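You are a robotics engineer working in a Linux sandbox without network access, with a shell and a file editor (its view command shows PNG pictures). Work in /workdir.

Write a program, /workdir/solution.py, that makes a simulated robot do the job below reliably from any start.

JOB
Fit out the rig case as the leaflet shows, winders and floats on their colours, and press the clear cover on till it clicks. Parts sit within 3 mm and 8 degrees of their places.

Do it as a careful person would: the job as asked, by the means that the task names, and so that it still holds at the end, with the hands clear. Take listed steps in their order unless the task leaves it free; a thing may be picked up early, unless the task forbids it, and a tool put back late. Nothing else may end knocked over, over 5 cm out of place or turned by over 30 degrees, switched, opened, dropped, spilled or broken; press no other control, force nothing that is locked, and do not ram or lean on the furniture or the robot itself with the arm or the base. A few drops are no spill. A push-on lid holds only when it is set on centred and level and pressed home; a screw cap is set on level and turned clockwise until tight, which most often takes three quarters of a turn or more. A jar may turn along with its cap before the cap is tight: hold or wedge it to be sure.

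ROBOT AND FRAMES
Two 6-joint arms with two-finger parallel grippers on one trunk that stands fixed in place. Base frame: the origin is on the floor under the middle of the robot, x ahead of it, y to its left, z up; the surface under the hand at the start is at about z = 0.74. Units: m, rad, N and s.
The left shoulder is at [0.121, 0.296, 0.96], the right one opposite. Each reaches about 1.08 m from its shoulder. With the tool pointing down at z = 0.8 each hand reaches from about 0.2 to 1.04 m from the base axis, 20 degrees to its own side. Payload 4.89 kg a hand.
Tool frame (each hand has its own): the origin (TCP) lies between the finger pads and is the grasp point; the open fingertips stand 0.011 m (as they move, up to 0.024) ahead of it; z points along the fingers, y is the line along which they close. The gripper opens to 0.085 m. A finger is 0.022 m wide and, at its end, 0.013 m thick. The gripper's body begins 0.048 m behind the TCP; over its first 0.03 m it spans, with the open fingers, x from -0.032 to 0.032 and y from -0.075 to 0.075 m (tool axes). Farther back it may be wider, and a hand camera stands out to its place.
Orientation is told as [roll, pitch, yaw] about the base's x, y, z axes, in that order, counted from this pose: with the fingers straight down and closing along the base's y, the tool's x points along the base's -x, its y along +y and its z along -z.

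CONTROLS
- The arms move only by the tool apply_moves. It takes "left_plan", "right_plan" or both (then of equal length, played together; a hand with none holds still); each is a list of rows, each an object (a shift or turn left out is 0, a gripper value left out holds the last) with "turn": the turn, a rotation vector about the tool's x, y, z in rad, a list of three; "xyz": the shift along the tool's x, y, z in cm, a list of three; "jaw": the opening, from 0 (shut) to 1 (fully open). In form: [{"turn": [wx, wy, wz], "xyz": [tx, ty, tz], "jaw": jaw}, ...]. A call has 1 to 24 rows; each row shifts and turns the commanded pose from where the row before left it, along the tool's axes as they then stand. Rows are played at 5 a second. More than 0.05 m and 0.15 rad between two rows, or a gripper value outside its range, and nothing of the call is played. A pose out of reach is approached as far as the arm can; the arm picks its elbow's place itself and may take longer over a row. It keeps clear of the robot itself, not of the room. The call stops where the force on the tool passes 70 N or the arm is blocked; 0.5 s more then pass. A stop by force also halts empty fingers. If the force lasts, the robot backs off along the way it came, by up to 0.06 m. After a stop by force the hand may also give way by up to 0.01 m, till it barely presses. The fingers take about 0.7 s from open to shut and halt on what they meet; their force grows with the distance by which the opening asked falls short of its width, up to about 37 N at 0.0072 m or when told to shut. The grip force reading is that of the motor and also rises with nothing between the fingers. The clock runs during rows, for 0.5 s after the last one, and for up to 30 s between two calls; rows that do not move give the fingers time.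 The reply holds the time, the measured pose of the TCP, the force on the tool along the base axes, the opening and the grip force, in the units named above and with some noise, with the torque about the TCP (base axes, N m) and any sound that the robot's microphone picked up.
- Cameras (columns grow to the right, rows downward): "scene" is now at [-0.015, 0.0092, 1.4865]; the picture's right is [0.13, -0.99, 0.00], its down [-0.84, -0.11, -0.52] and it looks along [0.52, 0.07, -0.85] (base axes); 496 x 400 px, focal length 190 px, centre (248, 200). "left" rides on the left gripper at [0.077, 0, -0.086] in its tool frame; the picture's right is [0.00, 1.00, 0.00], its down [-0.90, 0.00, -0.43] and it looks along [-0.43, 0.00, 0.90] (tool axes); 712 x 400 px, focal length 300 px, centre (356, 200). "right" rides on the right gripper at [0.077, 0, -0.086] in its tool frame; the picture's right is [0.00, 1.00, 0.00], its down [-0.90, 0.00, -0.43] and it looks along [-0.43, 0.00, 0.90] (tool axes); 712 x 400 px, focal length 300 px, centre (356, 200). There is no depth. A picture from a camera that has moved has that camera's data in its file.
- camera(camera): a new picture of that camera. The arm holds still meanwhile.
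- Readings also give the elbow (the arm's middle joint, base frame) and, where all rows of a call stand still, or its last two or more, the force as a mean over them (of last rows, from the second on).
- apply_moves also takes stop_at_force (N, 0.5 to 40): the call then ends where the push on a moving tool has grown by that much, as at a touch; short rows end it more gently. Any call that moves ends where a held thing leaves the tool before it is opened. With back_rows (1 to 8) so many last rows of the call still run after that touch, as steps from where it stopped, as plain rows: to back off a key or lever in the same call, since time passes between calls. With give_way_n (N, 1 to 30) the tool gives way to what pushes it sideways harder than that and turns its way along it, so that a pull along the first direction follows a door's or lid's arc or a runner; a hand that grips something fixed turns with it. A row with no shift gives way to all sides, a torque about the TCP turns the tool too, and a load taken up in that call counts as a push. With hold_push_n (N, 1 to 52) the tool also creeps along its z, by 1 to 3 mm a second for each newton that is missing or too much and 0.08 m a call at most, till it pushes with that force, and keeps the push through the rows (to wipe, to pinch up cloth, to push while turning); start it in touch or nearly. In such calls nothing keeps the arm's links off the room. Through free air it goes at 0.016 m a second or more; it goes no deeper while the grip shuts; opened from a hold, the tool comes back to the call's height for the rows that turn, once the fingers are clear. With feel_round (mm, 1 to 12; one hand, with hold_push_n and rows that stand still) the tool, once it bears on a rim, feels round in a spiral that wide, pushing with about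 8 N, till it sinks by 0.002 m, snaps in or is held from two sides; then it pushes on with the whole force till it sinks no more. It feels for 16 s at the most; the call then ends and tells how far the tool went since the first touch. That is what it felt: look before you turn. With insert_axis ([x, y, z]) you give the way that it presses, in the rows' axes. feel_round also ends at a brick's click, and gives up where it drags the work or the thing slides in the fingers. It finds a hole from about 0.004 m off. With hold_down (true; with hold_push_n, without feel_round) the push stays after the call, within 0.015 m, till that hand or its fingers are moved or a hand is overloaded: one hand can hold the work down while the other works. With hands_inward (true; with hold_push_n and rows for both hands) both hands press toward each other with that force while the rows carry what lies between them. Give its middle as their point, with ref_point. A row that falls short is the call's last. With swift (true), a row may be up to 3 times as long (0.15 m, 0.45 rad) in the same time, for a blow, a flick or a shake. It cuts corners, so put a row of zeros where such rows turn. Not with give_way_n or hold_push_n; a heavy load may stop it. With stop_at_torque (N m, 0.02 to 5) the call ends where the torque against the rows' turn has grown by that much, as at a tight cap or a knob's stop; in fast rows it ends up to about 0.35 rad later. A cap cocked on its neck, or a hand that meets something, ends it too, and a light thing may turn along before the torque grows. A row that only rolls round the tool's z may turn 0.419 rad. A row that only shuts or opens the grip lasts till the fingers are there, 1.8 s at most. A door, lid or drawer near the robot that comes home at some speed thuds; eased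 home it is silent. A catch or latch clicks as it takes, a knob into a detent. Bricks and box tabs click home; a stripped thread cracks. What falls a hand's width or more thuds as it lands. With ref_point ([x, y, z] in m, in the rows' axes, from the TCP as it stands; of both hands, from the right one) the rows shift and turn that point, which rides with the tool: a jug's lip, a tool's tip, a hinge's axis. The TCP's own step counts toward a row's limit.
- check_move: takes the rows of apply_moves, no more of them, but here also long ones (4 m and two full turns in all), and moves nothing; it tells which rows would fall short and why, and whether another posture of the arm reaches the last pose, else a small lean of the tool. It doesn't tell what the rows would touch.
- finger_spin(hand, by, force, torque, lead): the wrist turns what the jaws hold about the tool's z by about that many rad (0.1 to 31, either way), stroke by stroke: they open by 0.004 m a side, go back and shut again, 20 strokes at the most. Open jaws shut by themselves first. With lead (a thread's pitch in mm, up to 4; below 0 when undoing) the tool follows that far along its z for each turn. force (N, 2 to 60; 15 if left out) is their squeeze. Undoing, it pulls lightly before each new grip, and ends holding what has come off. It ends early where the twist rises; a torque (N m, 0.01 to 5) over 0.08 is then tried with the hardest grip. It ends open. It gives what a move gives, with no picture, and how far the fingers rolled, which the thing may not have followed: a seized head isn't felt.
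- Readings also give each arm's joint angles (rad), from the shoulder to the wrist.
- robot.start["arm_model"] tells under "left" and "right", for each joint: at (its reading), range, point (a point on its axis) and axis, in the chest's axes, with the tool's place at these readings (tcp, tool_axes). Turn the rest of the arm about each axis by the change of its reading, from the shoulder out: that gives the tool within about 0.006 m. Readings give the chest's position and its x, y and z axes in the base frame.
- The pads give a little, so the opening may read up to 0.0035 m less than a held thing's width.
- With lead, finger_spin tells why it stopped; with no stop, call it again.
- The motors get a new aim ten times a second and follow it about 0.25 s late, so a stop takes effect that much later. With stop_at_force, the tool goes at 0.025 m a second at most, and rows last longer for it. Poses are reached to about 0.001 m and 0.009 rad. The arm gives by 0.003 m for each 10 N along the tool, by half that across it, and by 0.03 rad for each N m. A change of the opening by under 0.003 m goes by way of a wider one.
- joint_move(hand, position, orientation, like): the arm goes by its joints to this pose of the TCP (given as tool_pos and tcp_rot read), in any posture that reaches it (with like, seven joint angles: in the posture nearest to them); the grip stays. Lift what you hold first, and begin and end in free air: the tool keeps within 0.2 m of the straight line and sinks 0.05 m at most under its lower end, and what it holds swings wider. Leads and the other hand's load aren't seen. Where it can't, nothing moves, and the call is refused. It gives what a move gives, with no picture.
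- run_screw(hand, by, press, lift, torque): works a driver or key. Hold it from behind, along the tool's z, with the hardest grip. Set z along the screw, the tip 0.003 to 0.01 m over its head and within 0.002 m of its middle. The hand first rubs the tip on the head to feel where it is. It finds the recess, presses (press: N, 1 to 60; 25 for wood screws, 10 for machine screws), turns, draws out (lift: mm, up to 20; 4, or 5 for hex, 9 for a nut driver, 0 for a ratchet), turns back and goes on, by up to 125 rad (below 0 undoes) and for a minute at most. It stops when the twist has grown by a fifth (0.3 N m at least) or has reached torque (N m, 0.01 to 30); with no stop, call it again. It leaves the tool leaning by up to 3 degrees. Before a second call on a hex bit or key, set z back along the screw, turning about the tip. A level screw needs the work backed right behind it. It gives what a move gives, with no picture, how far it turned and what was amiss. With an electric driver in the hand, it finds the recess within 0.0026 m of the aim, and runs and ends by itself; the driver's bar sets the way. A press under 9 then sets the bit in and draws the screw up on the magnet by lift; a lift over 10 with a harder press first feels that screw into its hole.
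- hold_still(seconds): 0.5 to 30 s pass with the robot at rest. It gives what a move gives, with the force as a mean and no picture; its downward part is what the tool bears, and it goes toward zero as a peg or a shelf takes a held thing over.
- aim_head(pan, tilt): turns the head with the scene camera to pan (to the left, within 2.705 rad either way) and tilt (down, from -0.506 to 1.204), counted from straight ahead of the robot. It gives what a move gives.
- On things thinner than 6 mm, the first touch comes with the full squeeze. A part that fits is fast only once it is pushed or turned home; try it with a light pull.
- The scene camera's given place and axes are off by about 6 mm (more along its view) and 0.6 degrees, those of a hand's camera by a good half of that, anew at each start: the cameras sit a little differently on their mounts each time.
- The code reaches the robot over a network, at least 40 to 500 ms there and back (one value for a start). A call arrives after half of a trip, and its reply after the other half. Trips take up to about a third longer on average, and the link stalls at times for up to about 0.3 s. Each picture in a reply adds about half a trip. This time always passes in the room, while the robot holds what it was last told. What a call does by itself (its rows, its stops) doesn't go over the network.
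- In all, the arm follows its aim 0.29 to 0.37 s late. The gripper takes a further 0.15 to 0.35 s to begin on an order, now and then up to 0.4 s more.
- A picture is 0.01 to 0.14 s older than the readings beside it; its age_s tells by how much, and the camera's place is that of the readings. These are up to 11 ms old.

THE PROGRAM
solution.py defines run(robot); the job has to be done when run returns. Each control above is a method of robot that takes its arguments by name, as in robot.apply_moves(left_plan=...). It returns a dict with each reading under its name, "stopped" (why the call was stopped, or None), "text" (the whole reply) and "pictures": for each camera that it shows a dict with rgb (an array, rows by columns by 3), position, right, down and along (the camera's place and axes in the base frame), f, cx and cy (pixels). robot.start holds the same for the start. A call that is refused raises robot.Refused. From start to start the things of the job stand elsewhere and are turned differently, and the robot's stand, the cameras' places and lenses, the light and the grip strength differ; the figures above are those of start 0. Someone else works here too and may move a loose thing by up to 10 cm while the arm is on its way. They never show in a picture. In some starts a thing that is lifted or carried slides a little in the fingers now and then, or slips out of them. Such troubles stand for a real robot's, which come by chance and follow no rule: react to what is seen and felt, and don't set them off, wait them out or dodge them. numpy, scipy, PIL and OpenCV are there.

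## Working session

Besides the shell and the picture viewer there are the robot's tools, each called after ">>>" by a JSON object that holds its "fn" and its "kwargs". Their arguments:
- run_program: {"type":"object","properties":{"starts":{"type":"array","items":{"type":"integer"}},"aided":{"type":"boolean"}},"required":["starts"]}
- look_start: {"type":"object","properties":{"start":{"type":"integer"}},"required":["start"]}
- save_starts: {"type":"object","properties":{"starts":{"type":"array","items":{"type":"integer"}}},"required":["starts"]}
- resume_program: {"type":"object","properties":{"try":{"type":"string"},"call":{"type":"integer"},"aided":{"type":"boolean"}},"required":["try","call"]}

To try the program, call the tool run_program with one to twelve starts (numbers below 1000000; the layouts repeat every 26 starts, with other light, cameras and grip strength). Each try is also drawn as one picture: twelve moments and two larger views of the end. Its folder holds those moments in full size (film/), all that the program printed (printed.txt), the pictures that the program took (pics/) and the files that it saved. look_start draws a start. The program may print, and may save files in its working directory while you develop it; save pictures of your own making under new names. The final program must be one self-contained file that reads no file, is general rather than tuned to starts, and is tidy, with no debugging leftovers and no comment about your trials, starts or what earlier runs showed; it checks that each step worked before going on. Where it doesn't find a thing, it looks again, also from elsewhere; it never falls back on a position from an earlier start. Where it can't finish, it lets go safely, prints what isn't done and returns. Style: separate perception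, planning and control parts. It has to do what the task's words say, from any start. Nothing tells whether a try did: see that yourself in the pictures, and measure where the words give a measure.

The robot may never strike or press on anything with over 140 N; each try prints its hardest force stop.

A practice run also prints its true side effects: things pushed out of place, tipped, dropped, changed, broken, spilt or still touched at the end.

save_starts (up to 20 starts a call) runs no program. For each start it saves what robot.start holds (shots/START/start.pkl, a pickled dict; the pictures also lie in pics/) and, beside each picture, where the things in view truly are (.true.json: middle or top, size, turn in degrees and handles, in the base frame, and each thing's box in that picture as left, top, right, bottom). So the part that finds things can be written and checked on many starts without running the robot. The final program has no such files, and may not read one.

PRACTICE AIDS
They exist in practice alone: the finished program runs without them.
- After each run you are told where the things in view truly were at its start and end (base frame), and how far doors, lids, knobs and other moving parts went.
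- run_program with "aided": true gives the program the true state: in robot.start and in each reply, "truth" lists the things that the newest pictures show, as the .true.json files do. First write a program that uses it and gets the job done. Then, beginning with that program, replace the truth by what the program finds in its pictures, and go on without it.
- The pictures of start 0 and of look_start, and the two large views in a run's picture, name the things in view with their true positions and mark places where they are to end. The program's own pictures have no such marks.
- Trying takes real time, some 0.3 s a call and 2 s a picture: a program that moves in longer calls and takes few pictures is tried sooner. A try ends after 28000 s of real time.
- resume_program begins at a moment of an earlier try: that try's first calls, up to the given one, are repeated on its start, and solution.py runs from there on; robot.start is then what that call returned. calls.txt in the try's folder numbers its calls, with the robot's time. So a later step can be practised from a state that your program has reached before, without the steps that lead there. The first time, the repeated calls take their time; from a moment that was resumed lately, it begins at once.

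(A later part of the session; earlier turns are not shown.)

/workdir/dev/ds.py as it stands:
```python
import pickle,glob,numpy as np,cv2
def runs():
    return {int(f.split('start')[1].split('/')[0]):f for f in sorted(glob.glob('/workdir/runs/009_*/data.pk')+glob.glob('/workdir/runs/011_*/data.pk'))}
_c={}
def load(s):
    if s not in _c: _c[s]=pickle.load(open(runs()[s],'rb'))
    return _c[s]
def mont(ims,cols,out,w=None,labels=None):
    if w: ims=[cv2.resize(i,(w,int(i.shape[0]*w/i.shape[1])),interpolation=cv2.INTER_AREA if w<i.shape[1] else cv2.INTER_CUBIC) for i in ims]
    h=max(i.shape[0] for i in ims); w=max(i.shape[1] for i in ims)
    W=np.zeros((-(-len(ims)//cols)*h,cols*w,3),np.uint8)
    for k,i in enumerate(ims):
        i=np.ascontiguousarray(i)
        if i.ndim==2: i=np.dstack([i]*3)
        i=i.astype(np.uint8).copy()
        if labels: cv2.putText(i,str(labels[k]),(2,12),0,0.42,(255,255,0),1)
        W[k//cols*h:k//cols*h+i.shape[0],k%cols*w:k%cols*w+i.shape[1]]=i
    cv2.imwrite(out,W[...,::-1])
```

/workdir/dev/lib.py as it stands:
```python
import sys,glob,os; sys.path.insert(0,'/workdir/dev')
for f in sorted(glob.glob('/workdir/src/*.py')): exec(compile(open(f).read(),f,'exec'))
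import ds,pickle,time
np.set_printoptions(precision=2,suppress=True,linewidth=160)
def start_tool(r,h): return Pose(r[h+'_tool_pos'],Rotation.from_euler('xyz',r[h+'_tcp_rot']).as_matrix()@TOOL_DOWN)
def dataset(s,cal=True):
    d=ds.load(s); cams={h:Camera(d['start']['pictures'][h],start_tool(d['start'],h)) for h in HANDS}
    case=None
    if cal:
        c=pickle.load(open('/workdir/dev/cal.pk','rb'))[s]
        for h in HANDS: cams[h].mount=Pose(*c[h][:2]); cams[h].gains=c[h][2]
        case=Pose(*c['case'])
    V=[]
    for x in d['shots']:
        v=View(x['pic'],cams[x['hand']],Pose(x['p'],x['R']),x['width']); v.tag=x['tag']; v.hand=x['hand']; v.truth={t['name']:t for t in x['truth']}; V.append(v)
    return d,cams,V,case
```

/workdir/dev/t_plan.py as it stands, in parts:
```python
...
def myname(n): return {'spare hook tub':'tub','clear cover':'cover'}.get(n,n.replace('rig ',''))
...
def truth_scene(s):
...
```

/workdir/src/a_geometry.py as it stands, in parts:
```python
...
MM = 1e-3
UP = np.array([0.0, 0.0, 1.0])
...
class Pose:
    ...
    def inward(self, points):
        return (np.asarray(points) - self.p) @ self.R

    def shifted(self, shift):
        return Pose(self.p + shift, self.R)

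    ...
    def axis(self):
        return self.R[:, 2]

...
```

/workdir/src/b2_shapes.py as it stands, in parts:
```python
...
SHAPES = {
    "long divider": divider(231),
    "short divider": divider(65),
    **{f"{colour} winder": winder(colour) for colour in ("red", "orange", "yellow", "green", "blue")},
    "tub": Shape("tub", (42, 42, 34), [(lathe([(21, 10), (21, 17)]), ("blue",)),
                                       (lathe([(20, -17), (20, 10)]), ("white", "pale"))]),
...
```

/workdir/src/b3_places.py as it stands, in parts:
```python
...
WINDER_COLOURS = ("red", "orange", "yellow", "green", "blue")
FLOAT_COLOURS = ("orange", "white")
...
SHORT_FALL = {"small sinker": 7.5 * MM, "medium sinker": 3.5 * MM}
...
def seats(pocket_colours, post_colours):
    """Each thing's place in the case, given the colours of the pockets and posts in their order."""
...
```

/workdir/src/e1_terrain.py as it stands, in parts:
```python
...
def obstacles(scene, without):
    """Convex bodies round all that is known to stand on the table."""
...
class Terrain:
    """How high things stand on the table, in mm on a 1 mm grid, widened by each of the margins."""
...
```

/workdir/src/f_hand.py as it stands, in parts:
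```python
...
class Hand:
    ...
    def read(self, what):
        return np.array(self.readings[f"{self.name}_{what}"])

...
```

```bash
cd /workdir; cat dev/reach2.py dev/t_reach2.py; python3 - <<'EOF'
import pickle,collections,re
D=pickle.load(open('/workdir/runs/014_start0/reach.pk','rb'))
print(len(D),D[0])
c=collections.Counter(re.sub(r'[-\d.]+','#',d[-1] if isinstance(d[-1],str) else str(d))[:400] for d in D)
for k,v in c.most_common(14): print(v,k)
EOF
```

```text
import pickle
def note(*a): pass
def run(robot):
    job=Job(robot); out=[]; rng=np.random.default_rng(int(robot.start['left_tool_pos'][0]*1e4))
    for name in HANDS:
        h=job.lookout.use(job.hands[name])
        h.travel(Pose([0.42,0.05*h.side,0.9],TOOL_DOWN)); n=0
        while n<220:
            t=rng.uniform(0,1.0)*(rng.random()<0.55); a=rng.uniform(0,6.28)
            R=turn(t*np.array([np.cos(a),np.sin(a),0]))@leaning(rng.uniform(-3.1,3.1),0)
            g=Pose([rng.uniform(0.15,0.32),rng.uniform(-0.45,0.5),rng.uniform(0.755,0.87)],R)
            q,room=h.arm.inverse([g])
            if room[0]<0.04: continue
            n+=1
            far=Pose([0.42,g.p[1],0.88],R)
            P=h.route([far])+straight(far,g.p-far.p,0.1)
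            k=np.unique(np.linspace(0,len(P)-1,10).round().astype(int))
            r=robot.check_move(**{name+'_plan':rows_through(h.tool,[P[i] for i in k])})
            out.append((name,g.p,g.R,r['text'],len(k)))
    st=dict(robot.start); st['pictures']={}
    pickle.dump((out,st),open('reach.pk','wb'))
exec(open('/workdir/dev/lib.py').read())
import re,collections
D=[]
for s in (0,1,2):
    o,st=pickle.load(open(f'runs/014_start{s}/reach.pk','rb'))
    chest=Pose(st['chest position'],np.array(st['chest axes']).T)
    K={h:Kinematics(st['arm_model'][h],chest) for h in HANDS}
    for h,p,R,t,n in o:
        if 'every row' in t: y=0
        elif 'no clear posture' in t and 'body' in t: y=1
        elif 'body' in t: y=2
        else: y=3
        q,_=K[h].inverse([Pose(p,R)]); J=K[h].forward(q)[2][0]; sg=np.array([1,1 if h=='left' else -1,1])
        D.append((h,y,p*sg,J*sg,Pose(p,R),sg,q[0],t,K[h].forward(q)[3][0]*sg))
print(collections.Counter((d[0],d[1]) for d in D)); print(K['left'].points, K['right'].points)
print([d[7][:200] for d in D if d[1]==3][:3]); print([d[7][:300] for d in D if d[1]==2][:3])
if __name__=='__main__':
  ims=[]
  for k in (3,4,5,'cam'):
    im=np.full((330,1000,3),255,np.uint8); f=lambda p:(int(500-p[1]*900),int(260-p[0]*700))
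    for g in np.arange(-0.5,0.6,0.1):
        cv2.line(im,f((g,-1)),f((g,1)),(220,)*3); cv2.line(im,f((-1,g)),f((1,g)),(220,)*3); cv2.putText(im,f'{g:.1f}',f((-0.08,g)),0,0.4,0); cv2.putText(im,f'{g:.1f}',f((g,0.54)),0,0.4,0)
    for d in D:
        P=d[4].outward([0.09,0,-0.1])*d[5] if k=='cam' else d[3][k]
        cv2.circle(im,f(P),3,[(0,160,0),(255,0,0),(255,160,0),(0,0,255)][d[1]],-1)
    ims.append(im)
  ds.mont(ims,1,'v/a.png',labels=[3,4,5,'cam'])
2 [('left', array([ 0.25781715, -0.02683806,  0.77255976]), array([[ 0.25212705, -0.96769414,  0.        ],
       [-0.96769414, -0.25212705,  0.        ],
       [ 0.        ,  0.        , -1.        ]]), 'every row is in reach', 10), ('left', array([0.31659055, 0.44855516, 0.86486796]), array([[-0.98335765,  0.1814721 , -0.00869575],
       [ 0.18027272,  0.96867422, -0.17079814],
       [-0.02257175, -0.16952326, -0.98526767]]), 'every row is in reach', 10), ('left', array([0.30572708, 0.17007342, 0.76839218]), array([[-0.9997967 , -0.02016353,  0.        ],
       [-0.02016353,  0.9997967 ,  0.        ],
       [ 0.        ,  0.        , -1.        ]]), 'every row is in reach', 6), ('left', array([0.29535672, 0.00569754, 0.78495475]), array([[-0.52688193, -0.78151908, -0.33410082],
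       [-0.70289324,  0.62165092, -0.34567502],
       [ 0.4778457 ,  0.05270729, -0.87686112]]), 'every row is in reach', 10), ('left', array([0.25564446, 0.21415455, 0.82627437]), array([[ 0.99839792, -0.05658265,  0.        ],
       [-0.05658265, -0.99839792,  0.        ],
       [ 0.        ,  0.        , -1.        ]]), 'every row is in reach', 10), ('left', array([ 0.23494453, -0.0496136 ,  0.86676959]), array([[ 0.87496783,  0.48418106,  0.        ],
       [ 0.48418106, -0.87496783,  0.        ],
       [ 0.        ,  0.        , -1.        ]]), 'every row is in reach', 10), ('left', array([0.21320397, 0.1041857 , 0.78858241]), array([[ 0.04469931,  0.99900049,  0.        ],
       [ 0.99900049, -0.04469931,  0.        ],
       [ 0.        ,  0.        , -1.        ]]), "left hand would fall short: row 10 (row 10: the arm would meet the robot's body; short by 0.007 m and 0.0 rad; no clear posture reaches the last pose from here; it does with the tool turned by [0.017, 0.524, 0.0] rad about the base axes)", 10), ('left', array([0.15625695, 0.21485896, 0.84867708]), array([[-0.89189613, -0.34494051, -0.29246767],
       [-0.43807248,  0.81957661,  0.36930567],
       [ 0.11231118,  0.45750434, -0.88208615]]), 'every row is in reach', 10), ('left', array([0.18482674, 0.06286337, 0.78029594]), array([[ 0.98561562, -0.16318084, -0.04397569],
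       [-0.16269195, -0.98657036,  0.01450006],
       [-0.04575125, -0.007137  , -0.99892737]]), 'every row is in reach', 10), ('left', array([0.24378398, 0.20465313, 0.77729631]), array([[-0.78043322,  0.62523914,  0.        ],
       [ 0.62523914,  0.78043322,  0.        ],
       [ 0.        ,  0.        , -1.        ]]), 'every row is in reach', 10), ('left', array([0.30578393, 0.44570959, 0.80651421]), array([[ 0.96679804, -0.25464373, -0.02140369],
       [-0.22438262, -0.88601161,  0.40575346],
       [-0.12228649, -0.38747904, -0.91373191]]), "left hand would fall short: row 10 (row 10: the arm would meet the robot's body; short by 0.022 m and 0.017 rad; no clear posture reaches the last pose from here; it does with the tool turned by [0.14, -0.209, -0.087] rad about the base axes)", 10), ('left', array([ 0.23091104, -0.15345582,  0.83748289]), array([[-0.18340983,  0.78683749,  0.58927718],
       [ 0.86589731,  0.41309756, -0.28208554],
       [-0.46538444,  0.45851627, -0.75708662]]), 'every row is in reach', 10), ('left', array([0.16114565, 0.01539505, 0.79512545]), array([[ 0.78237625,  0.62280607,  0.        ],
       [ 0.62280607, -0.78237625,  0.        ],
       [ 0.        ,  0.        , -1.        ]]), "left hand would fall short: row 10 (row 10: the arm would meet the robot's body; short by 0.045 m and 0.0 rad; no clear posture reaches the last pose from here; it does with the tool turned by [0.401, 0.332, 0.0] rad about the base axes)", 10), ('left', array([ 0.16430611, -0.12884236,  0.80847818]), array([[ 0.55681443,  0.83057626, -0.01003831],
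       [ 0.81789231, -0.55033996, -0.16786332],
       [-0.14494777,  0.08525846, -0.98575917]]), "left hand would fall short: row 10 (row 10: the arm would meet the robot's body; short by 0.029 m and 0.0 rad; no clear posture reaches the last pose from here; it does with the tool turned by [0.14, 0.209, -0.035] rad about the base axes)", 10), ('left', array([ 0.30225689, -0.17448584,  0.84247651]), array([[-0.37866173,  0.92428179,  0.04815048],
       [ 0.90894455,  0.38117671, -0.16889084],
       [-0.17445657, -0.02018638, -0.98445793]]), 'every row is in reach', 10), ('left', array([0.21703978, 0.27111785, 0.86037328]), array([[ 0.82489174,  0.56529074,  0.        ],
       [ 0.56529074, -0.82489174,  0.        ],
       [ 0.        ,  0.        , -1.        ]]), 'every row is in reach', 10), ('left', array([ 0.21512695, -0.3687744 ,  0.85631182]), array([[-0.2519163 ,  0.96774903,  0.        ],
       [ 0.96774903,  0.2519163 ,  0.        ],
       [ 0.        ,  0.        , -1.        ]]), 'left hand would fall short: row 10 (row 10: the arm would meet the other arm; short by 0.01 m and 0.0 rad; no clear posture reaches the last pose from here; it does with the tool turned by [-0.07, 0.262, 0.0] rad about the base axes)', 10), ('left', array([ 0.25487309, -0.41513507,  0.84887961]), array([[ 0.20727673, -0.97804233, -0.02166925],
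       [-0.96809698, -0.20188035, -0.14843369],
       [ 0.14079983,  0.05174479, -0.98868493]]), 'every row is in reach', 10), ('left', array([0.20755527, 0.11897865, 0.78930828]), array([[-0.45303543, -0.87679831,  0.16119435],
       [-0.88722731,  0.46110243,  0.01456893],
       [-0.08710112, -0.13641579, -0.98681514]]), "left hand would fall short: row 10 (row 10: the arm would meet the robot's body; short by 0.012 m and 0.0 rad; no clear posture reaches the last pose from here)", 10), ('left', array([0.27522666, 0.13385789, 0.79402963]), array([[-0.913593  ,  0.37142307, -0.16550748],
       [ 0.29966972,  0.89010863,  0.34337252],
       [ 0.27485611,  0.26410515, -0.92450126]]), 'every row is in reach', 8), ('left', array([0.25974885, 0.14206162, 0.75863125]), array([[ 0.3560094 ,  0.66747551, -0.65401357],
       [ 0.72064981, -0.64165195, -0.2625769 ],
       [-0.59491273, -0.37783492, -0.70945022]]), 'every row is in reach', 10), ('left', array([0.29760804, 0.39238242, 0.79787653]), array([[-0.24415969, -0.96893002, -0.03950515],
       [-0.95245816,  0.24726624, -0.17799681],
       [ 0.18223474, -0.00583264, -0.98323775]]), "left hand would fall short: row 10 (row 10: the arm would meet the robot's body; short by 0.017 m and 0.0 rad; no clear posture reaches the last pose from here; it does with the tool turned by [-0.262, 0.07, 0.0] rad about the base axes)", 10), ('left', array([ 0.17916105, -0.39557945,  0.82626543]), array([[-0.57588575, -0.78909584,  0.21373665],
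       [-0.70720243,  0.34967903, -0.61448295],
       [ 0.41014672, -0.50502705, -0.75942567]]), 'left hand would fall short: row 9, 10 (row 9: the arm would meet the other arm; short by 0.009 m and 0.0 rad; no clear posture reaches the last pose from here)', 10), ('left', array([0.28568041, 0.22444547, 0.81203757]), array([[ 0.79617989, -0.60505998,  0.        ],
       [-0.60505998, -0.79617989,  0.        ],
       [ 0.        ,  0.        , -1.        ]]), 'every row is in reach', 10), ('left', array([0.29049362, 0.21655618, 0.81651106]), array([[ 0.34707308, -0.92259929, -0.16837707],
       [-0.88445708, -0.26229175, -0.38592578],
       [ 0.31189093,  0.28286674, -0.90703388]]), 'every row is in reach', 10), ('left', array([0.19518195, 0.08661798, 0.82342763]), array([[-0.37482977,  0.90304979,  0.20977066],
       [ 0.91808365,  0.33009163,  0.21945828],
       [ 0.12893822,  0.27484651, -0.95280341]]), "left hand would fall short: row 10 (row 10: the arm would meet the robot's body; short by 0.005 m and 0.0 rad; no clear posture reaches the last pose from here; it does with the tool turned by [-0.105, 0.244, 0.035] rad about the base axes)", 10), ('left', array([ 0.1941548 , -0.05721951,  0.85479652]), array([[-0.99951875,  0.03102033,  0.        ],
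       [ 0.03102033,  0.99951875,  0.        ],
       [ 0.        ,  0.        , -1.        ]]), 'every row is in reach', 7), ('left', array([ 0.29695368, -0.32970238,  0.84070184]), array([[-0.65525046, -0.7554117 ,  0.        ],
       [-0.7554117 ,  0.65525046,  0.        ],
       [ 0.        ,  0.        , -1.        ]]), 'every row is in reach', 10), ('left', array([0.28675708, 0.11461175, 0.86835003]), array([[-0.61817851,  0.56575392, -0.54569024],
       [ 0.72473887,  0.67901139, -0.1170346 ],
       [ 0.3043171 , -0.46783121, -0.8297741 ]]), 'every row is in reach', 10), ('left', array([ 0.29255777, -0.12500917,  0.76739208]), array([[ 0.97933042, -0.18753374,  0.07578269],
       [-0.18999704, -0.98142276,  0.02665512],
       [ 0.06937613, -0.04050266, -0.99676802]]), 'every row is in reach', 10), ('left', array([ 0.27676692, -0.40738933,  0.76492982]), array([[ 0.41247642,  0.57197149,  0.70902173],
       [ 0.88401728, -0.43923951, -0.15994406],
       [ 0.21994691,  0.69276061, -0.68680862]]), 'left hand would fall short: row 9, 10 (row 9: the arm would meet the other arm; short by 0.033 m and 0.175 rad; no clear posture reaches the last pose from here)', 10), ('left', array([0.1904841 , 0.33986872, 0.85187555]), array([[ 0.9909621 ,  0.13414212,  0.        ],
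       [ 0.13414212, -0.9909621 ,  0.        ],
       [ 0.        ,  0.        , -1.        ]]), 'left hand would fall short: row 9, 10 (row 9: joint 6 at its end (1 is at the shoulder); short by 0.004 m and 0.07 rad; no clear posture reaches the last pose from here; it does with the tool turned by [0.262, 0.035, 0.0] rad about the base axes)', 10), ('left', array([0.31967699, 0.02152031, 0.75849469]), array([[-0.63149166,  0.75612893, -0.17171874],
       [ 0.77142963,  0.59033726, -0.23748314],
       [-0.0781959 , -0.28243754, -0.95609332]]), 'every row is in reach', 10), ('left', array([0.22979438, 0.11154634, 0.8546721 ]), array([[ 0.7842975 ,  0.62038491,  0.        ],
       [ 0.62038491, -0.7842975 ,  0.        ],
       [ 0.        ,  0.        , -1.        ]]), 'every row is in reach', 10), ('left', array([ 0.25477761, -0.40300227,  0.86835699]), array([[-0.70549772, -0.70871219,  0.        ],
       [-0.70871219,  0.70549772,  0.        ],
       [ 0.        ,  0.        , -1.        ]]), 'every row is in reach', 10), ('left', array([ 0.19154539, -0.25118162,  0.75787151]), array([[-0.81017107, -0.58619351,  0.        ],
       [-0.58619351,  0.81017107,  0.        ],
       [ 0.        ,  0.        , -1.        ]]), 'left hand would fall short: row 10 (row 10: the arm would meet the other arm; short by 0.053 m and 0.0 rad; no clear posture reaches the last pose from here)', 10), ('left', array([0.20305777, 0.09876888, 0.79973213]), array([[ 0.78264276,  0.50919793,  0.35803321],
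       [ 0.56219628, -0.82514593, -0.05540341],
       [ 0.26721834,  0.24464601, -0.93206367]]), 'every row is in reach', 10), ('left', array([ 0.2704667 , -0.36975381,  0.75860576]), array([[ 0.59542949,  0.51841611,  0.61376581],
       [ 0.54250718, -0.82292134,  0.16877921],
       [ 0.59257884,  0.23247624, -0.77123609]]), 'left hand would fall short: row 10 (row 10: the arm would meet the other arm; short by 0.173 m and 0.105 rad; no clear posture reaches the last pose from here)', 10), ('left', array([0.2507561 , 0.08732992, 0.76586822]), array([[ 0.93127882, -0.36430723,  0.        ],
       [-0.36430723, -0.93127882,  0.        ],
       [ 0.        ,  0.        , -1.        ]]), 'every row is in reach', 10), ('left', array([ 0.17144688, -0.21991818,  0.83401269]), array([[ 0.74667915,  0.66518437,  0.        ],
       [ 0.66518437, -0.74667915,  0.        ],
       [ 0.        ,  0.        , -1.        ]]), 'left hand would fall short: row 10 (row 10: the arm would meet the other arm; short by 0.047 m and 0.0 rad; no clear posture reaches the last pose from here; it does with the tool turned by [-0.524, 0.035, 0.0] rad about the base axes)', 10), ('left', array([0.24945258, 0.23071404, 0.81122073]), array([[ 0.99467489, -0.10306242,  0.        ],
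       [-0.10306242, -0.99467489,  0.        ],
       [ 0.        ,  0.        , -1.        ]]), 'every row is in reach', 10), ('left', array([ 0.21199731, -0.22057251,  0.76469996]), array([[-0.68186882,  0.73147448,  0.        ],
       [ 0.73147448,  0.68186882,  0.        ],
< truncated lines 134-832 >
...307, 0.82127658]), array([[-0.46694716, -0.88428522,  0.        ],
       [-0.88428522,  0.46694716,  0.        ],
       [ 0.        ,  0.        , -1.        ]]), 'right hand would fall short: row 10 (row 10: the arm would meet the other arm; short by 0.085 m and 0.0 rad; no clear posture reaches the last pose from here)', 10), ('right', array([0.18780012, 0.3168096 , 0.79907342]), array([[-0.79783807,  0.60287181,  0.        ],
       [ 0.60287181,  0.79783807,  0.        ],
       [ 0.        ,  0.        , -1.        ]]), 'right hand would fall short: row 10 (row 10: the arm would meet the other arm; short by 0.057 m and 0.0 rad; no clear posture reaches the last pose from here; it does with the tool turned by [-0.07, 0.524, 0.0] rad about the base axes)', 10), ('right', array([0.27128784, 0.48189068, 0.77167193]), array([[-0.41448146,  0.886774  , -0.20454092],
       [ 0.82003333,  0.46139166,  0.33861936],
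       [ 0.39465232, -0.02737893, -0.91842253]]), 'every row is in reach', 10), ('right', array([ 0.22426072, -0.0335616 ,  0.79273958]), array([[ 0.7749152 , -0.06701602, -0.62850241],
       [-0.01741877, -0.99624984,  0.08475168],
       [-0.63182515, -0.05472762, -0.77317648]]), 'every row is in reach', 10), ('right', array([ 0.31655842, -0.13950571,  0.75610063]), array([[-0.86141304,  0.50790508,  0.        ],
       [ 0.50790508,  0.86141304,  0.        ],
       [ 0.        ,  0.        , -1.        ]]), 'every row is in reach', 8), ('right', array([ 0.23581142, -0.35729117,  0.852981  ]), array([[-0.88852304,  0.45883201,  0.        ],
       [ 0.45883201,  0.88852304,  0.        ],
       [ 0.        ,  0.        , -1.        ]]), "right hand would fall short: row 10 (row 10: the arm would meet the robot's body; short by 0.045 m and 0.0 rad; no clear posture reaches the last pose from here; it does with the tool turned by [-0.087, 0.244, 0.0] rad about the base axes)", 10), ('right', array([0.17431601, 0.35852464, 0.83803542]), array([[ 0.92288168, -0.3605925 , -0.13513865],
       [-0.37459295, -0.92199942, -0.09796524],
       [-0.08927222,  0.14103231, -0.98597178]]), 'right hand would fall short: row 10 (row 10: the arm would meet the other arm; short by 0.025 m and 0.0 rad; no clear posture reaches the last pose from here; it does with the tool turned by [0.192, 0.489, -0.07] rad about the base axes)', 10), ('right', array([ 0.27699489, -0.0156861 ,  0.82198312]), array([[ 0.52608443, -0.6856424 ,  0.50311994],
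       [-0.85036591, -0.43150575,  0.30113222],
       [ 0.01063013, -0.58625702, -0.81005538]]), 'every row is in reach', 10), ('right', array([0.23931933, 0.30779021, 0.84231439]), array([[ 0.18603939, -0.84114298, -0.50780689],
       [-0.88608432, -0.36695007,  0.28319995],
       [-0.42455143,  0.39727337, -0.81359078]]), 'every row is in reach', 10), ('right', array([ 0.23493412, -0.03075694,  0.77925978]), array([[ 0.88419249, -0.46712272,  0.        ],
       [-0.46712272, -0.88419249,  0.        ],
       [ 0.        ,  0.        , -1.        ]]), 'every row is in reach', 10), ('right', array([0.16728449, 0.11828879, 0.80499054]), array([[-0.28802157,  0.94565418, -0.15093625],
       [ 0.92350303,  0.23258858, -0.30503229],
       [-0.25334901, -0.22724597, -0.94030503]]), 'every row is in reach', 10), ('right', array([0.26852692, 0.11614013, 0.85554652]), array([[ 0.83342104,  0.42492458,  0.35333903],
       [ 0.44247966, -0.89613338,  0.03401051],
       [ 0.3310908 ,  0.12800025, -0.9348769 ]]), 'every row is in reach', 10), ('right', array([ 0.20904682, -0.02740405,  0.82143414]), array([[ 0.38374041, -0.92344101,  0.        ],
       [-0.92344101, -0.38374041,  0.        ],
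       [ 0.        ,  0.        , -1.        ]]), 'every row is in reach', 10), ('right', array([ 0.22770147, -0.1868665 ,  0.76760104]), array([[ 0.26569785, -0.83808404, -0.47646595],
       [-0.77384183,  0.10934925, -0.62386823],
       [ 0.5749552 ,  0.53446973, -0.61949062]]), 'every row is in reach', 10), ('right', array([0.24126842, 0.29904418, 0.83856869]), array([[-0.88947985, -0.45697439,  0.        ],
       [-0.45697439,  0.88947985,  0.        ],
       [ 0.        ,  0.        , -1.        ]]), 'right hand would fall short: row 10 (row 10: the arm would meet the other arm; short by 0.031 m and 0.0 rad; no clear posture reaches the last pose from here; it does with the tool turned by [0.087, 0.244, 0.0] rad about the base axes)', 10), ('right', array([0.18687863, 0.47541671, 0.78423462]), array([[ 0.75212228,  0.65902358,  0.        ],
       [ 0.65902358, -0.75212228,  0.        ],
       [ 0.        ,  0.        , -1.        ]]), 'right hand would fall short: row 9, 10 (row 9: joint 3 at its end (1 is at the shoulder); short by 0.041 m and 0.297 rad; no clear posture reaches the last pose from here)', 10), ('right', array([ 0.15782236, -0.14918166,  0.84476248]), array([[-0.45586039, -0.89005129,  0.        ],
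       [-0.89005129,  0.45586039,  0.        ],
       [ 0.        ,  0.        , -1.        ]]), 'every row is in reach', 10), ('right', array([0.19337054, 0.27906006, 0.8662569 ]), array([[-0.17468128, -0.98462503,  0.        ],
       [-0.98462503,  0.17468128,  0.        ],
       [ 0.        ,  0.        , -1.        ]]), 'right hand would fall short: row 10 (row 10: the arm would meet the other arm; short by 0.06 m and 0.0 rad; no clear posture reaches the last pose from here)', 10), ('right', array([ 0.19020532, -0.07299872,  0.8539716 ]), array([[-0.23821456,  0.57929137,  0.77953533],
       [ 0.72884246,  0.63711906, -0.25073487],
       [-0.64190537,  0.50842974, -0.57398318]]), "right hand would fall short: row 10 (row 10: the arm would meet the robot's body; short by 0.018 m and 0.0 rad; no clear posture reaches the last pose from here; it does with the tool turned by [-0.07, 0.192, -0.175] rad about the base axes)", 10), ('right', array([ 0.19259439, -0.16947083,  0.80504567]), array([[-0.26845139,  0.86105868,  0.43187012],
       [ 0.91227176,  0.37122312, -0.17307118],
       [-0.30934462,  0.34752171, -0.88517488]]), "right hand would fall short: row 10 (row 10: the arm would meet the robot's body; short by 0.027 m and 0.0 rad; no clear posture reaches the last pose from here)", 10), ('right', array([ 0.18030478, -0.17874386,  0.7875525 ]), array([[-0.86582657,  0.50034423,  0.        ],
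       [ 0.50034423,  0.86582657,  0.        ],
       [ 0.        ,  0.        , -1.        ]]), "right hand would fall short: row 9 (row 9: the arm would meet the robot's body; short by 0.023 m and 0.0 rad; no clear posture reaches the last pose from here)", 9), ('right', array([ 0.19397942, -0.19858196,  0.78745827]), array([[-0.2542068 ,  0.96714989,  0.        ],
       [ 0.96714989,  0.2542068 ,  0.        ],
       [ 0.        ,  0.        , -1.        ]]), "right hand would fall short: row 10 (row 10: the arm would meet the robot's body; short by 0.032 m and 0.0 rad; no clear posture reaches the last pose from here)", 10), ('right', array([0.29241795, 0.08891895, 0.76526227]), array([[-0.70120089, -0.71296376,  0.        ],
       [-0.71296376,  0.70120089,  0.        ],
       [ 0.        ,  0.        , -1.        ]]), 'every row is in reach', 10), ('right', array([ 0.31625078, -0.43570094,  0.79617976]), array([[ 0.10333446, -0.71352292, -0.69296971],
       [-0.94313883, -0.2915818 ,  0.15959075],
       [-0.31592902,  0.63707542, -0.70308162]]), 'every row is in reach', 10), ('right', array([0.24441044, 0.03240533, 0.79677968]), array([[-0.20866567, -0.95019829, -0.23147754],
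       [-0.78465929,  0.30393706, -0.54030738],
       [ 0.58375375,  0.0688874 , -0.80900314]]), 'every row is in reach', 10), ('right', array([ 0.27823752, -0.13130122,  0.79214319]), array([[-0.30327037,  0.95111298, -0.05840527],
       [ 0.75397356,  0.20202713, -0.62506712],
       [-0.58271001, -0.23360037, -0.77838289]]), 'every row is in reach', 10), ('right', array([ 0.19625329, -0.42266621,  0.79053346]), array([[ 0.52518112, -0.80697152, -0.27015137],
       [-0.63273885, -0.5825727 ,  0.51014762],
       [-0.56905742, -0.09698463, -0.81655841]]), 'right hand would fall short: row 10 (row 10: joint 6 at its end (1 is at the shoulder); short by 0.119 m and 0.0 rad; no clear posture reaches the last pose from here)', 10), ('right', array([ 0.23229322, -0.428614  ,  0.81640456]), array([[ 0.74868341, -0.10814251, -0.65404766],
       [-0.18370674, -0.98181081, -0.04795171],
       [-0.63696545,  0.15605361, -0.75493198]]), 'every row is in reach', 10), ('right', array([0.29573308, 0.27921157, 0.8533307 ]), array([[ 0.57970459,  0.64748629,  0.49467574],
       [ 0.69226481, -0.7115744 ,  0.12013038],
       [ 0.42978137,  0.27280647, -0.86073492]]), 'right hand would fall short: row 10 (row 10: the arm would meet the other arm; short by 0.024 m and 0.052 rad; no clear posture reaches the last pose from here; it does with the tool turned by [0.157, 0.175, 0.105] rad about the base axes)', 10), ('right', array([0.16568842, 0.2138312 , 0.85273305]), array([[-0.87169703, -0.49004518,  0.        ],
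       [-0.49004518,  0.87169703,  0.        ],
       [ 0.        ,  0.        , -1.        ]]), 'right hand would fall short: row 10 (row 10: the arm would meet the other arm; short by 0.051 m and 0.0 rad; no clear posture reaches the last pose from here)', 10), ('right', array([0.17118311, 0.10188664, 0.82297858]), array([[ 0.61162059,  0.79115122,  0.        ],
       [ 0.79115122, -0.61162059,  0.        ],
       [ 0.        ,  0.        , -1.        ]]), 'right hand would fall short: row 10 (row 10: joint 6 at its end (1 is at the shoulder); short by 0.171 m and 0.017 rad; another posture of the arm reaches the last pose)', 10), ('right', array([ 0.17971058, -0.06188116,  0.84441583]), array([[ 0.97353   , -0.22855927,  0.        ],
       [-0.22855927, -0.97353   ,  0.        ],
       [ 0.        ,  0.        , -1.        ]]), 'every row is in reach', 10), ('right', array([0.25519064, 0.090158  , 0.86847218]), array([[ 0.78546328,  0.60123789, -0.14683472],
       [ 0.61867538, -0.76925819,  0.15963273],
       [-0.01697657, -0.21622867, -0.97619514]]), 'right hand would fall short: row 9, 10 (row 9: joint 6 at its end (1 is at the shoulder); short by 0.004 m and 0.07 rad; another posture of the arm reaches the last pose)', 10), ('right', array([0.15105806, 0.09248173, 0.80348417]), array([[ 0.9965001 ,  0.08359159,  0.        ],
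       [ 0.08359159, -0.9965001 ,  0.        ],
       [ 0.        ,  0.        , -1.        ]]), "right hand would fall short: row 10 (row 10: the arm would meet the robot's body; short by 0.029 m and 0.0 rad; no clear posture reaches the last pose from here)", 10), ('right', array([ 0.19023877, -0.0559709 ,  0.78312374]), array([[ 0.71841841,  0.61613693, -0.3228781 ],
       [ 0.61614819, -0.34821192,  0.70647709],
       [ 0.32285662, -0.7064869 , -0.6297935 ]]), "right hand would fall short: row 10 (row 10: the arm would meet the robot's body; short by 0.011 m and 0.0 rad; no clear posture reaches the last pose from here; it does with the tool turned by [0.192, 0.157, 0.087] rad about the base axes)", 10), ('right', array([0.30104026, 0.31908804, 0.82738859]), array([[ 0.81312233, -0.58209284,  0.        ],
       [-0.58209284, -0.81312233,  0.        ],
       [ 0.        ,  0.        , -1.        ]]), 'every row is in reach', 10), ('right', array([0.20816798, 0.00292622, 0.79481264]), array([[-0.83819002,  0.5453783 ,  0.        ],
       [ 0.5453783 ,  0.83819002,  0.        ],
       [ 0.        ,  0.        , -1.        ]]), 'every row is in reach', 9), ('right', array([ 0.31098616, -0.07540428,  0.83916782]), array([[ 0.182363  , -0.7828368 ,  0.59490358],
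       [-0.60456424, -0.56643384, -0.56004891],
       [ 0.77540042, -0.25752523, -0.57657171]]), 'every row is in reach', 10), ('right', array([ 0.27763198, -0.17772103,  0.84200776]), array([[ 0.94009817,  0.21151814, -0.26734903],
       [ 0.143284  , -0.95676469, -0.25312253],
       [-0.30933012,  0.19965319, -0.92975991]]), 'every row is in reach', 10), ('right', array([0.24800715, 0.01539573, 0.8377697 ]), array([[-0.20361043,  0.97905199,  0.        ],
       [ 0.97905199,  0.20361043,  0.        ],
       [ 0.        ,  0.        , -1.        ]]), 'every row is in reach', 10), ('right', array([0.31379923, 0.21439824, 0.7898686 ]), array([[-0.92864855,  0.37096074,  0.        ],
       [ 0.37096074,  0.92864855,  0.        ],
       [ 0.        ,  0.        , -1.        ]]), 'every row is in reach', 9), ('right', array([0.3151871 , 0.18526332, 0.82614534]), array([[ 0.30691727, -0.9517362 ,  0.        ],
       [-0.9517362 , -0.30691727,  0.        ],
       [ 0.        ,  0.        , -1.        ]]), 'every row is in reach', 10), ('right', array([0.17608333, 0.48273157, 0.78525541]), array([[-0.99815447, -0.06072606,  0.        ],
       [-0.06072606,  0.99815447,  0.        ],
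       [ 0.        ,  0.        , -1.        ]]), 'right hand would fall short: row 8, 9, 10 (row 8: joint 3 at its end (1 is at the shoulder); short by 0.066 m and 0.0 rad; no clear posture reaches the last pose from here)', 10), ('right', array([0.26230027, 0.23482994, 0.81627292]), array([[ 0.80458662, -0.58247899,  0.11557939],
       [-0.52107202, -0.7858505 , -0.33305096],
       [ 0.28482331,  0.20774317, -0.9357983 ]]), 'every row is in reach', 10), ('right', array([0.18097151, 0.15100117, 0.75985796]), array([[-0.89089428,  0.45421072,  0.        ],
       [ 0.45421072,  0.89089428,  0.        ],
       [ 0.        ,  0.        , -1.        ]]), "right hand would fall short: row 9 (row 9: the arm would meet the robot's body; short by 0.025 m and 0.0 rad; no clear posture reaches the last pose from here)", 9), ('right', array([ 0.28651593, -0.35486008,  0.83408481]), array([[ 0.31750424, -0.94528299, -0.07504082],
       [-0.9482538 , -0.31670829, -0.02259615],
       [-0.00240629,  0.07833212, -0.99692442]]), 'every row is in reach', 10), ('right', array([ 0.24694863, -0.15916866,  0.84220202]), array([[ 0.52344551, -0.84128272,  0.13508587],
       [-0.5729987 , -0.46489546, -0.67494052],
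       [ 0.6306166 ,  0.27589056, -0.72540134]]), 'every row is in reach', 10), ('right', array([ 0.26278829, -0.20342468,  0.78563394]), array([[ 0.16061619,  0.98701694,  0.        ],
       [ 0.98701694, -0.16061619,  0.        ],
       [ 0.        ,  0.        , -1.        ]]), 'every row is in reach', 10), ('right', array([0.25002546, 0.23538592, 0.78457853]), array([[ 0.88153591,  0.39997414,  0.25082888],
       [ 0.27437699, -0.86638385,  0.41724847],
       [ 0.38420269, -0.29899784, -0.87349218]]), 'every row is in reach', 10)]Traceback (most recent call last):
  File "<stdin>", line 4, in <module>
    self.update(iterable, **kwds)
    ~~~~~~~~~~~^^^^^^^^^^^^^^^^^^
    _count_elements(self, iterable)
    ~~~~~~~~~~~~~~~^^^^^^^^^^^^^^^^
  File "<stdin>", line 4, in <genexpr>
KeyError: -1
```

```bash
cd /workdir; cat > dev/t_ter.py <<'EOF'
__name__='x'; exec(open('/workdir/dev/t_plan.py').read())
S=seats(WINDER_COLOURS,FLOAT_COLOURS); ims=[]; lab=[]
for s,target in [(1,'tub'),(2,'tub'),(14,'medium sinker'),(15,'medium sinker'),(15,'large sinker'),(17,'medium sinker'),(18,'medium sinker'),(22,'tub')]:
    sc,K=truth_scene(s)
    for n in SHAPES:
        seat=(sc.case@S[n]).shifted(SHORT_FALL.get(n,0)*UP)
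        if n==target: break
        sc.poses[n]=seat
    T=Terrain(obstacles(sc,[])); st=sc.poses[n]
    c=np.round((st.p[:2]-T.CORNER)/MM).astype(int); H=T.heights[c[1]-120:c[1]+120,c[0]-120:c[0]+120].astype(np.float32)
    im=cv2.applyColorMap(np.clip(np.sqrt(H/100)*255,0,255).astype(np.uint8),cv2.COLORMAP_JET)[...,::-1].copy()
    cv2.line(im,(120,120),tuple((120+st.axis[:2]*25).astype(int)),(255,255,255))
    ims.append(im.transpose(1,0,2)[::-1,::-1]); lab.append(f'{s} {n} {(s,n) in F}')
ds.mont(ims,4,'v/a.png',300,lab)
EOF
python3 dev/t_ter.py
```

```text
(no output)
```

View /workdir/v/a.png

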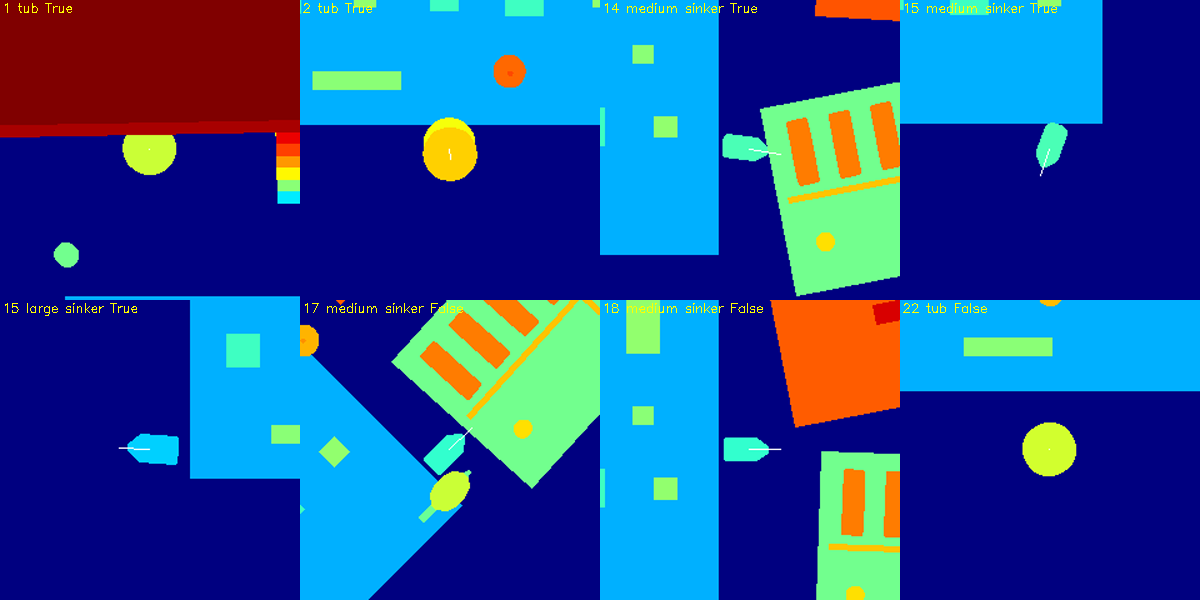

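```bash
cd /workdir; ls shots/1/pics runs/009_start27 runs/009_start27/film; python3 - <<'EOF'
exec(open('/workdir/dev/lib.py').read())
import json
a=cv2.imread('runs/009_start27/film.png'); print(a.shape)
cv2.imwrite('v/a.png',a[a.shape[0]*55//100:])
for f in glob.glob('shots/1/pics/*scene*.true.json'):
    for t in json.load(open(f))['things']:
        if 'leaf' in t['name'] or 'tub' in t['name']: print(t)
EOF
```

```text
runs/009_start27:
calls.txt
data.pk
film
film.png
pics
printed.txt
solution.py

runs/009_start27/film:
00_0s.png
01_11s.png
02_27s.png
03_45s.png
04_58s.png
05_69s.png
06_80s.png
07_96s.png
08_111s.png
09_141s.png
10_163s.png
11_182s.png

shots/1/pics:
000_left.json
000_left.png
000_left.true.json
000_right.json
000_right.png
000_right.true.json
000_scene.json
000_scene.png
000_scene.true.json
(1000, 1280, 3)
{'name': 'spare hook tub', 'centre': [0.678, 0.347, 0.757], 'size': [0.042, 0.042, 0.034], 'yaw': -160.0, 'tilt': 0, 'foot_top_z': [0.74, 0.774], 'box': [219, 176, 228, 186]}
{'name': 'case leaflet', 'centre': [0.739, 0.027, 0.873], 'size': [0.42, 0.193, 0.265], 'yaw': -89.0, 'tilt': 0, 'foot_top_z': [0.74, 1.005], 'box': [243, 128, 354, 213]}
```

View /workdir/v/a.png

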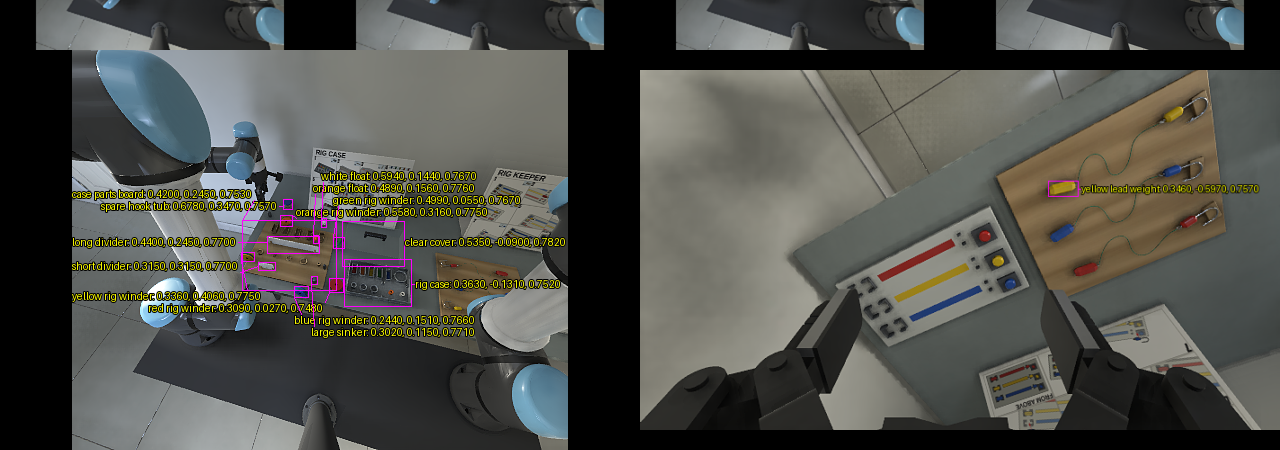

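```bash
cd /workdir; python3 - <<'EOF'
__name__='x'; exec(open('/workdir/dev/t_plan.py').read())
for s in range(26):
    T={}
    for f in glob.glob(f'shots/{s}/pics/*.true.json'):
        for t in json.load(open(f))['things']: T[t['name']]=t
    sc,K=truth_scene(s); o=''
    if sc.leaflet is None: print(s,'no leaflet'); continue
    for n,t in T.items():
        if myname(n) not in SHAPES and n not in('rig case','case leaflet','case parts board') and (t['size'][2]>0.04 or t['size'][0]>0.2):
            q=sc.leaflet.inward(t['centre']); o+=f" {n[:14]}({q[0]:.2f},{q[1]:.2f};{t['size'][0]:.2f},{t['foot_top_z'][1]-.74:.2f})"
    P=np.array([sc.leaflet.inward(p.p) for n,p in sc.poses.items()])
    print(s,'parts x',P[:,0].min().round(2),P[:,0].max().round(2),'ymax',P[P[:,1].argmax(),:2].round(2),o[:170])
EOF
```

```text
0 parts x -0.33 0.21 ymax [-0.04 -0.06] 
1 parts x -0.39 0.11 ymax [-0.32  0.04] 
2 parts x -0.25 0.2 ymax [-0.25 -0.06] 
3 parts x -0.27 0.16 ymax [-0.27 -0.04] 
4 no leaflet
5 parts x -0.3 0.26 ymax [ 0.06 -0.08] 
6 parts x -0.4 0.18 ymax [-0.36 -0.07] 
7 no leaflet
8 no leaflet
9 parts x -0.34 0.23 ymax [ 0.02 -0.07] 
10 no leaflet
11 parts x -0.33 0.22 ymax [-0.26 -0.05] 
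12 parts x -0.45 0.06 ymax [-0.23 -0.05] 
13 no leaflet
14 no leaflet
15 parts x -0.5 0.09 ymax [-0.16 -0.05] 
16 parts x -0.46 0.06 ymax [-0.4  -0.01] 
17 parts x -0.34 0.19 ymax [-0.08 -0.07] 
18 no leaflet
19 no leaflet
20 no leaflet
21 no leaflet
22 parts x -0.35 0.16 ymax [-0.3   0.01] 
23 no leaflet
24 no leaflet
25 no leaflet
```

```bash
cd /workdir; python3 - <<'EOF'
exec(open('/workdir/dev/lib.py').read())
ims=[cv2.imread(f'shots/{s}/pics/000_scene.png')[20:290,:,::-1] for s in (0,1,4,7,10,12,15,17,18,20,22,24)]
ds.mont(ims,3,'v/a.png',460,[0,1,4,7,10,12,15,17,18,20,22,24])
EOF
```

```text
(no output)
```

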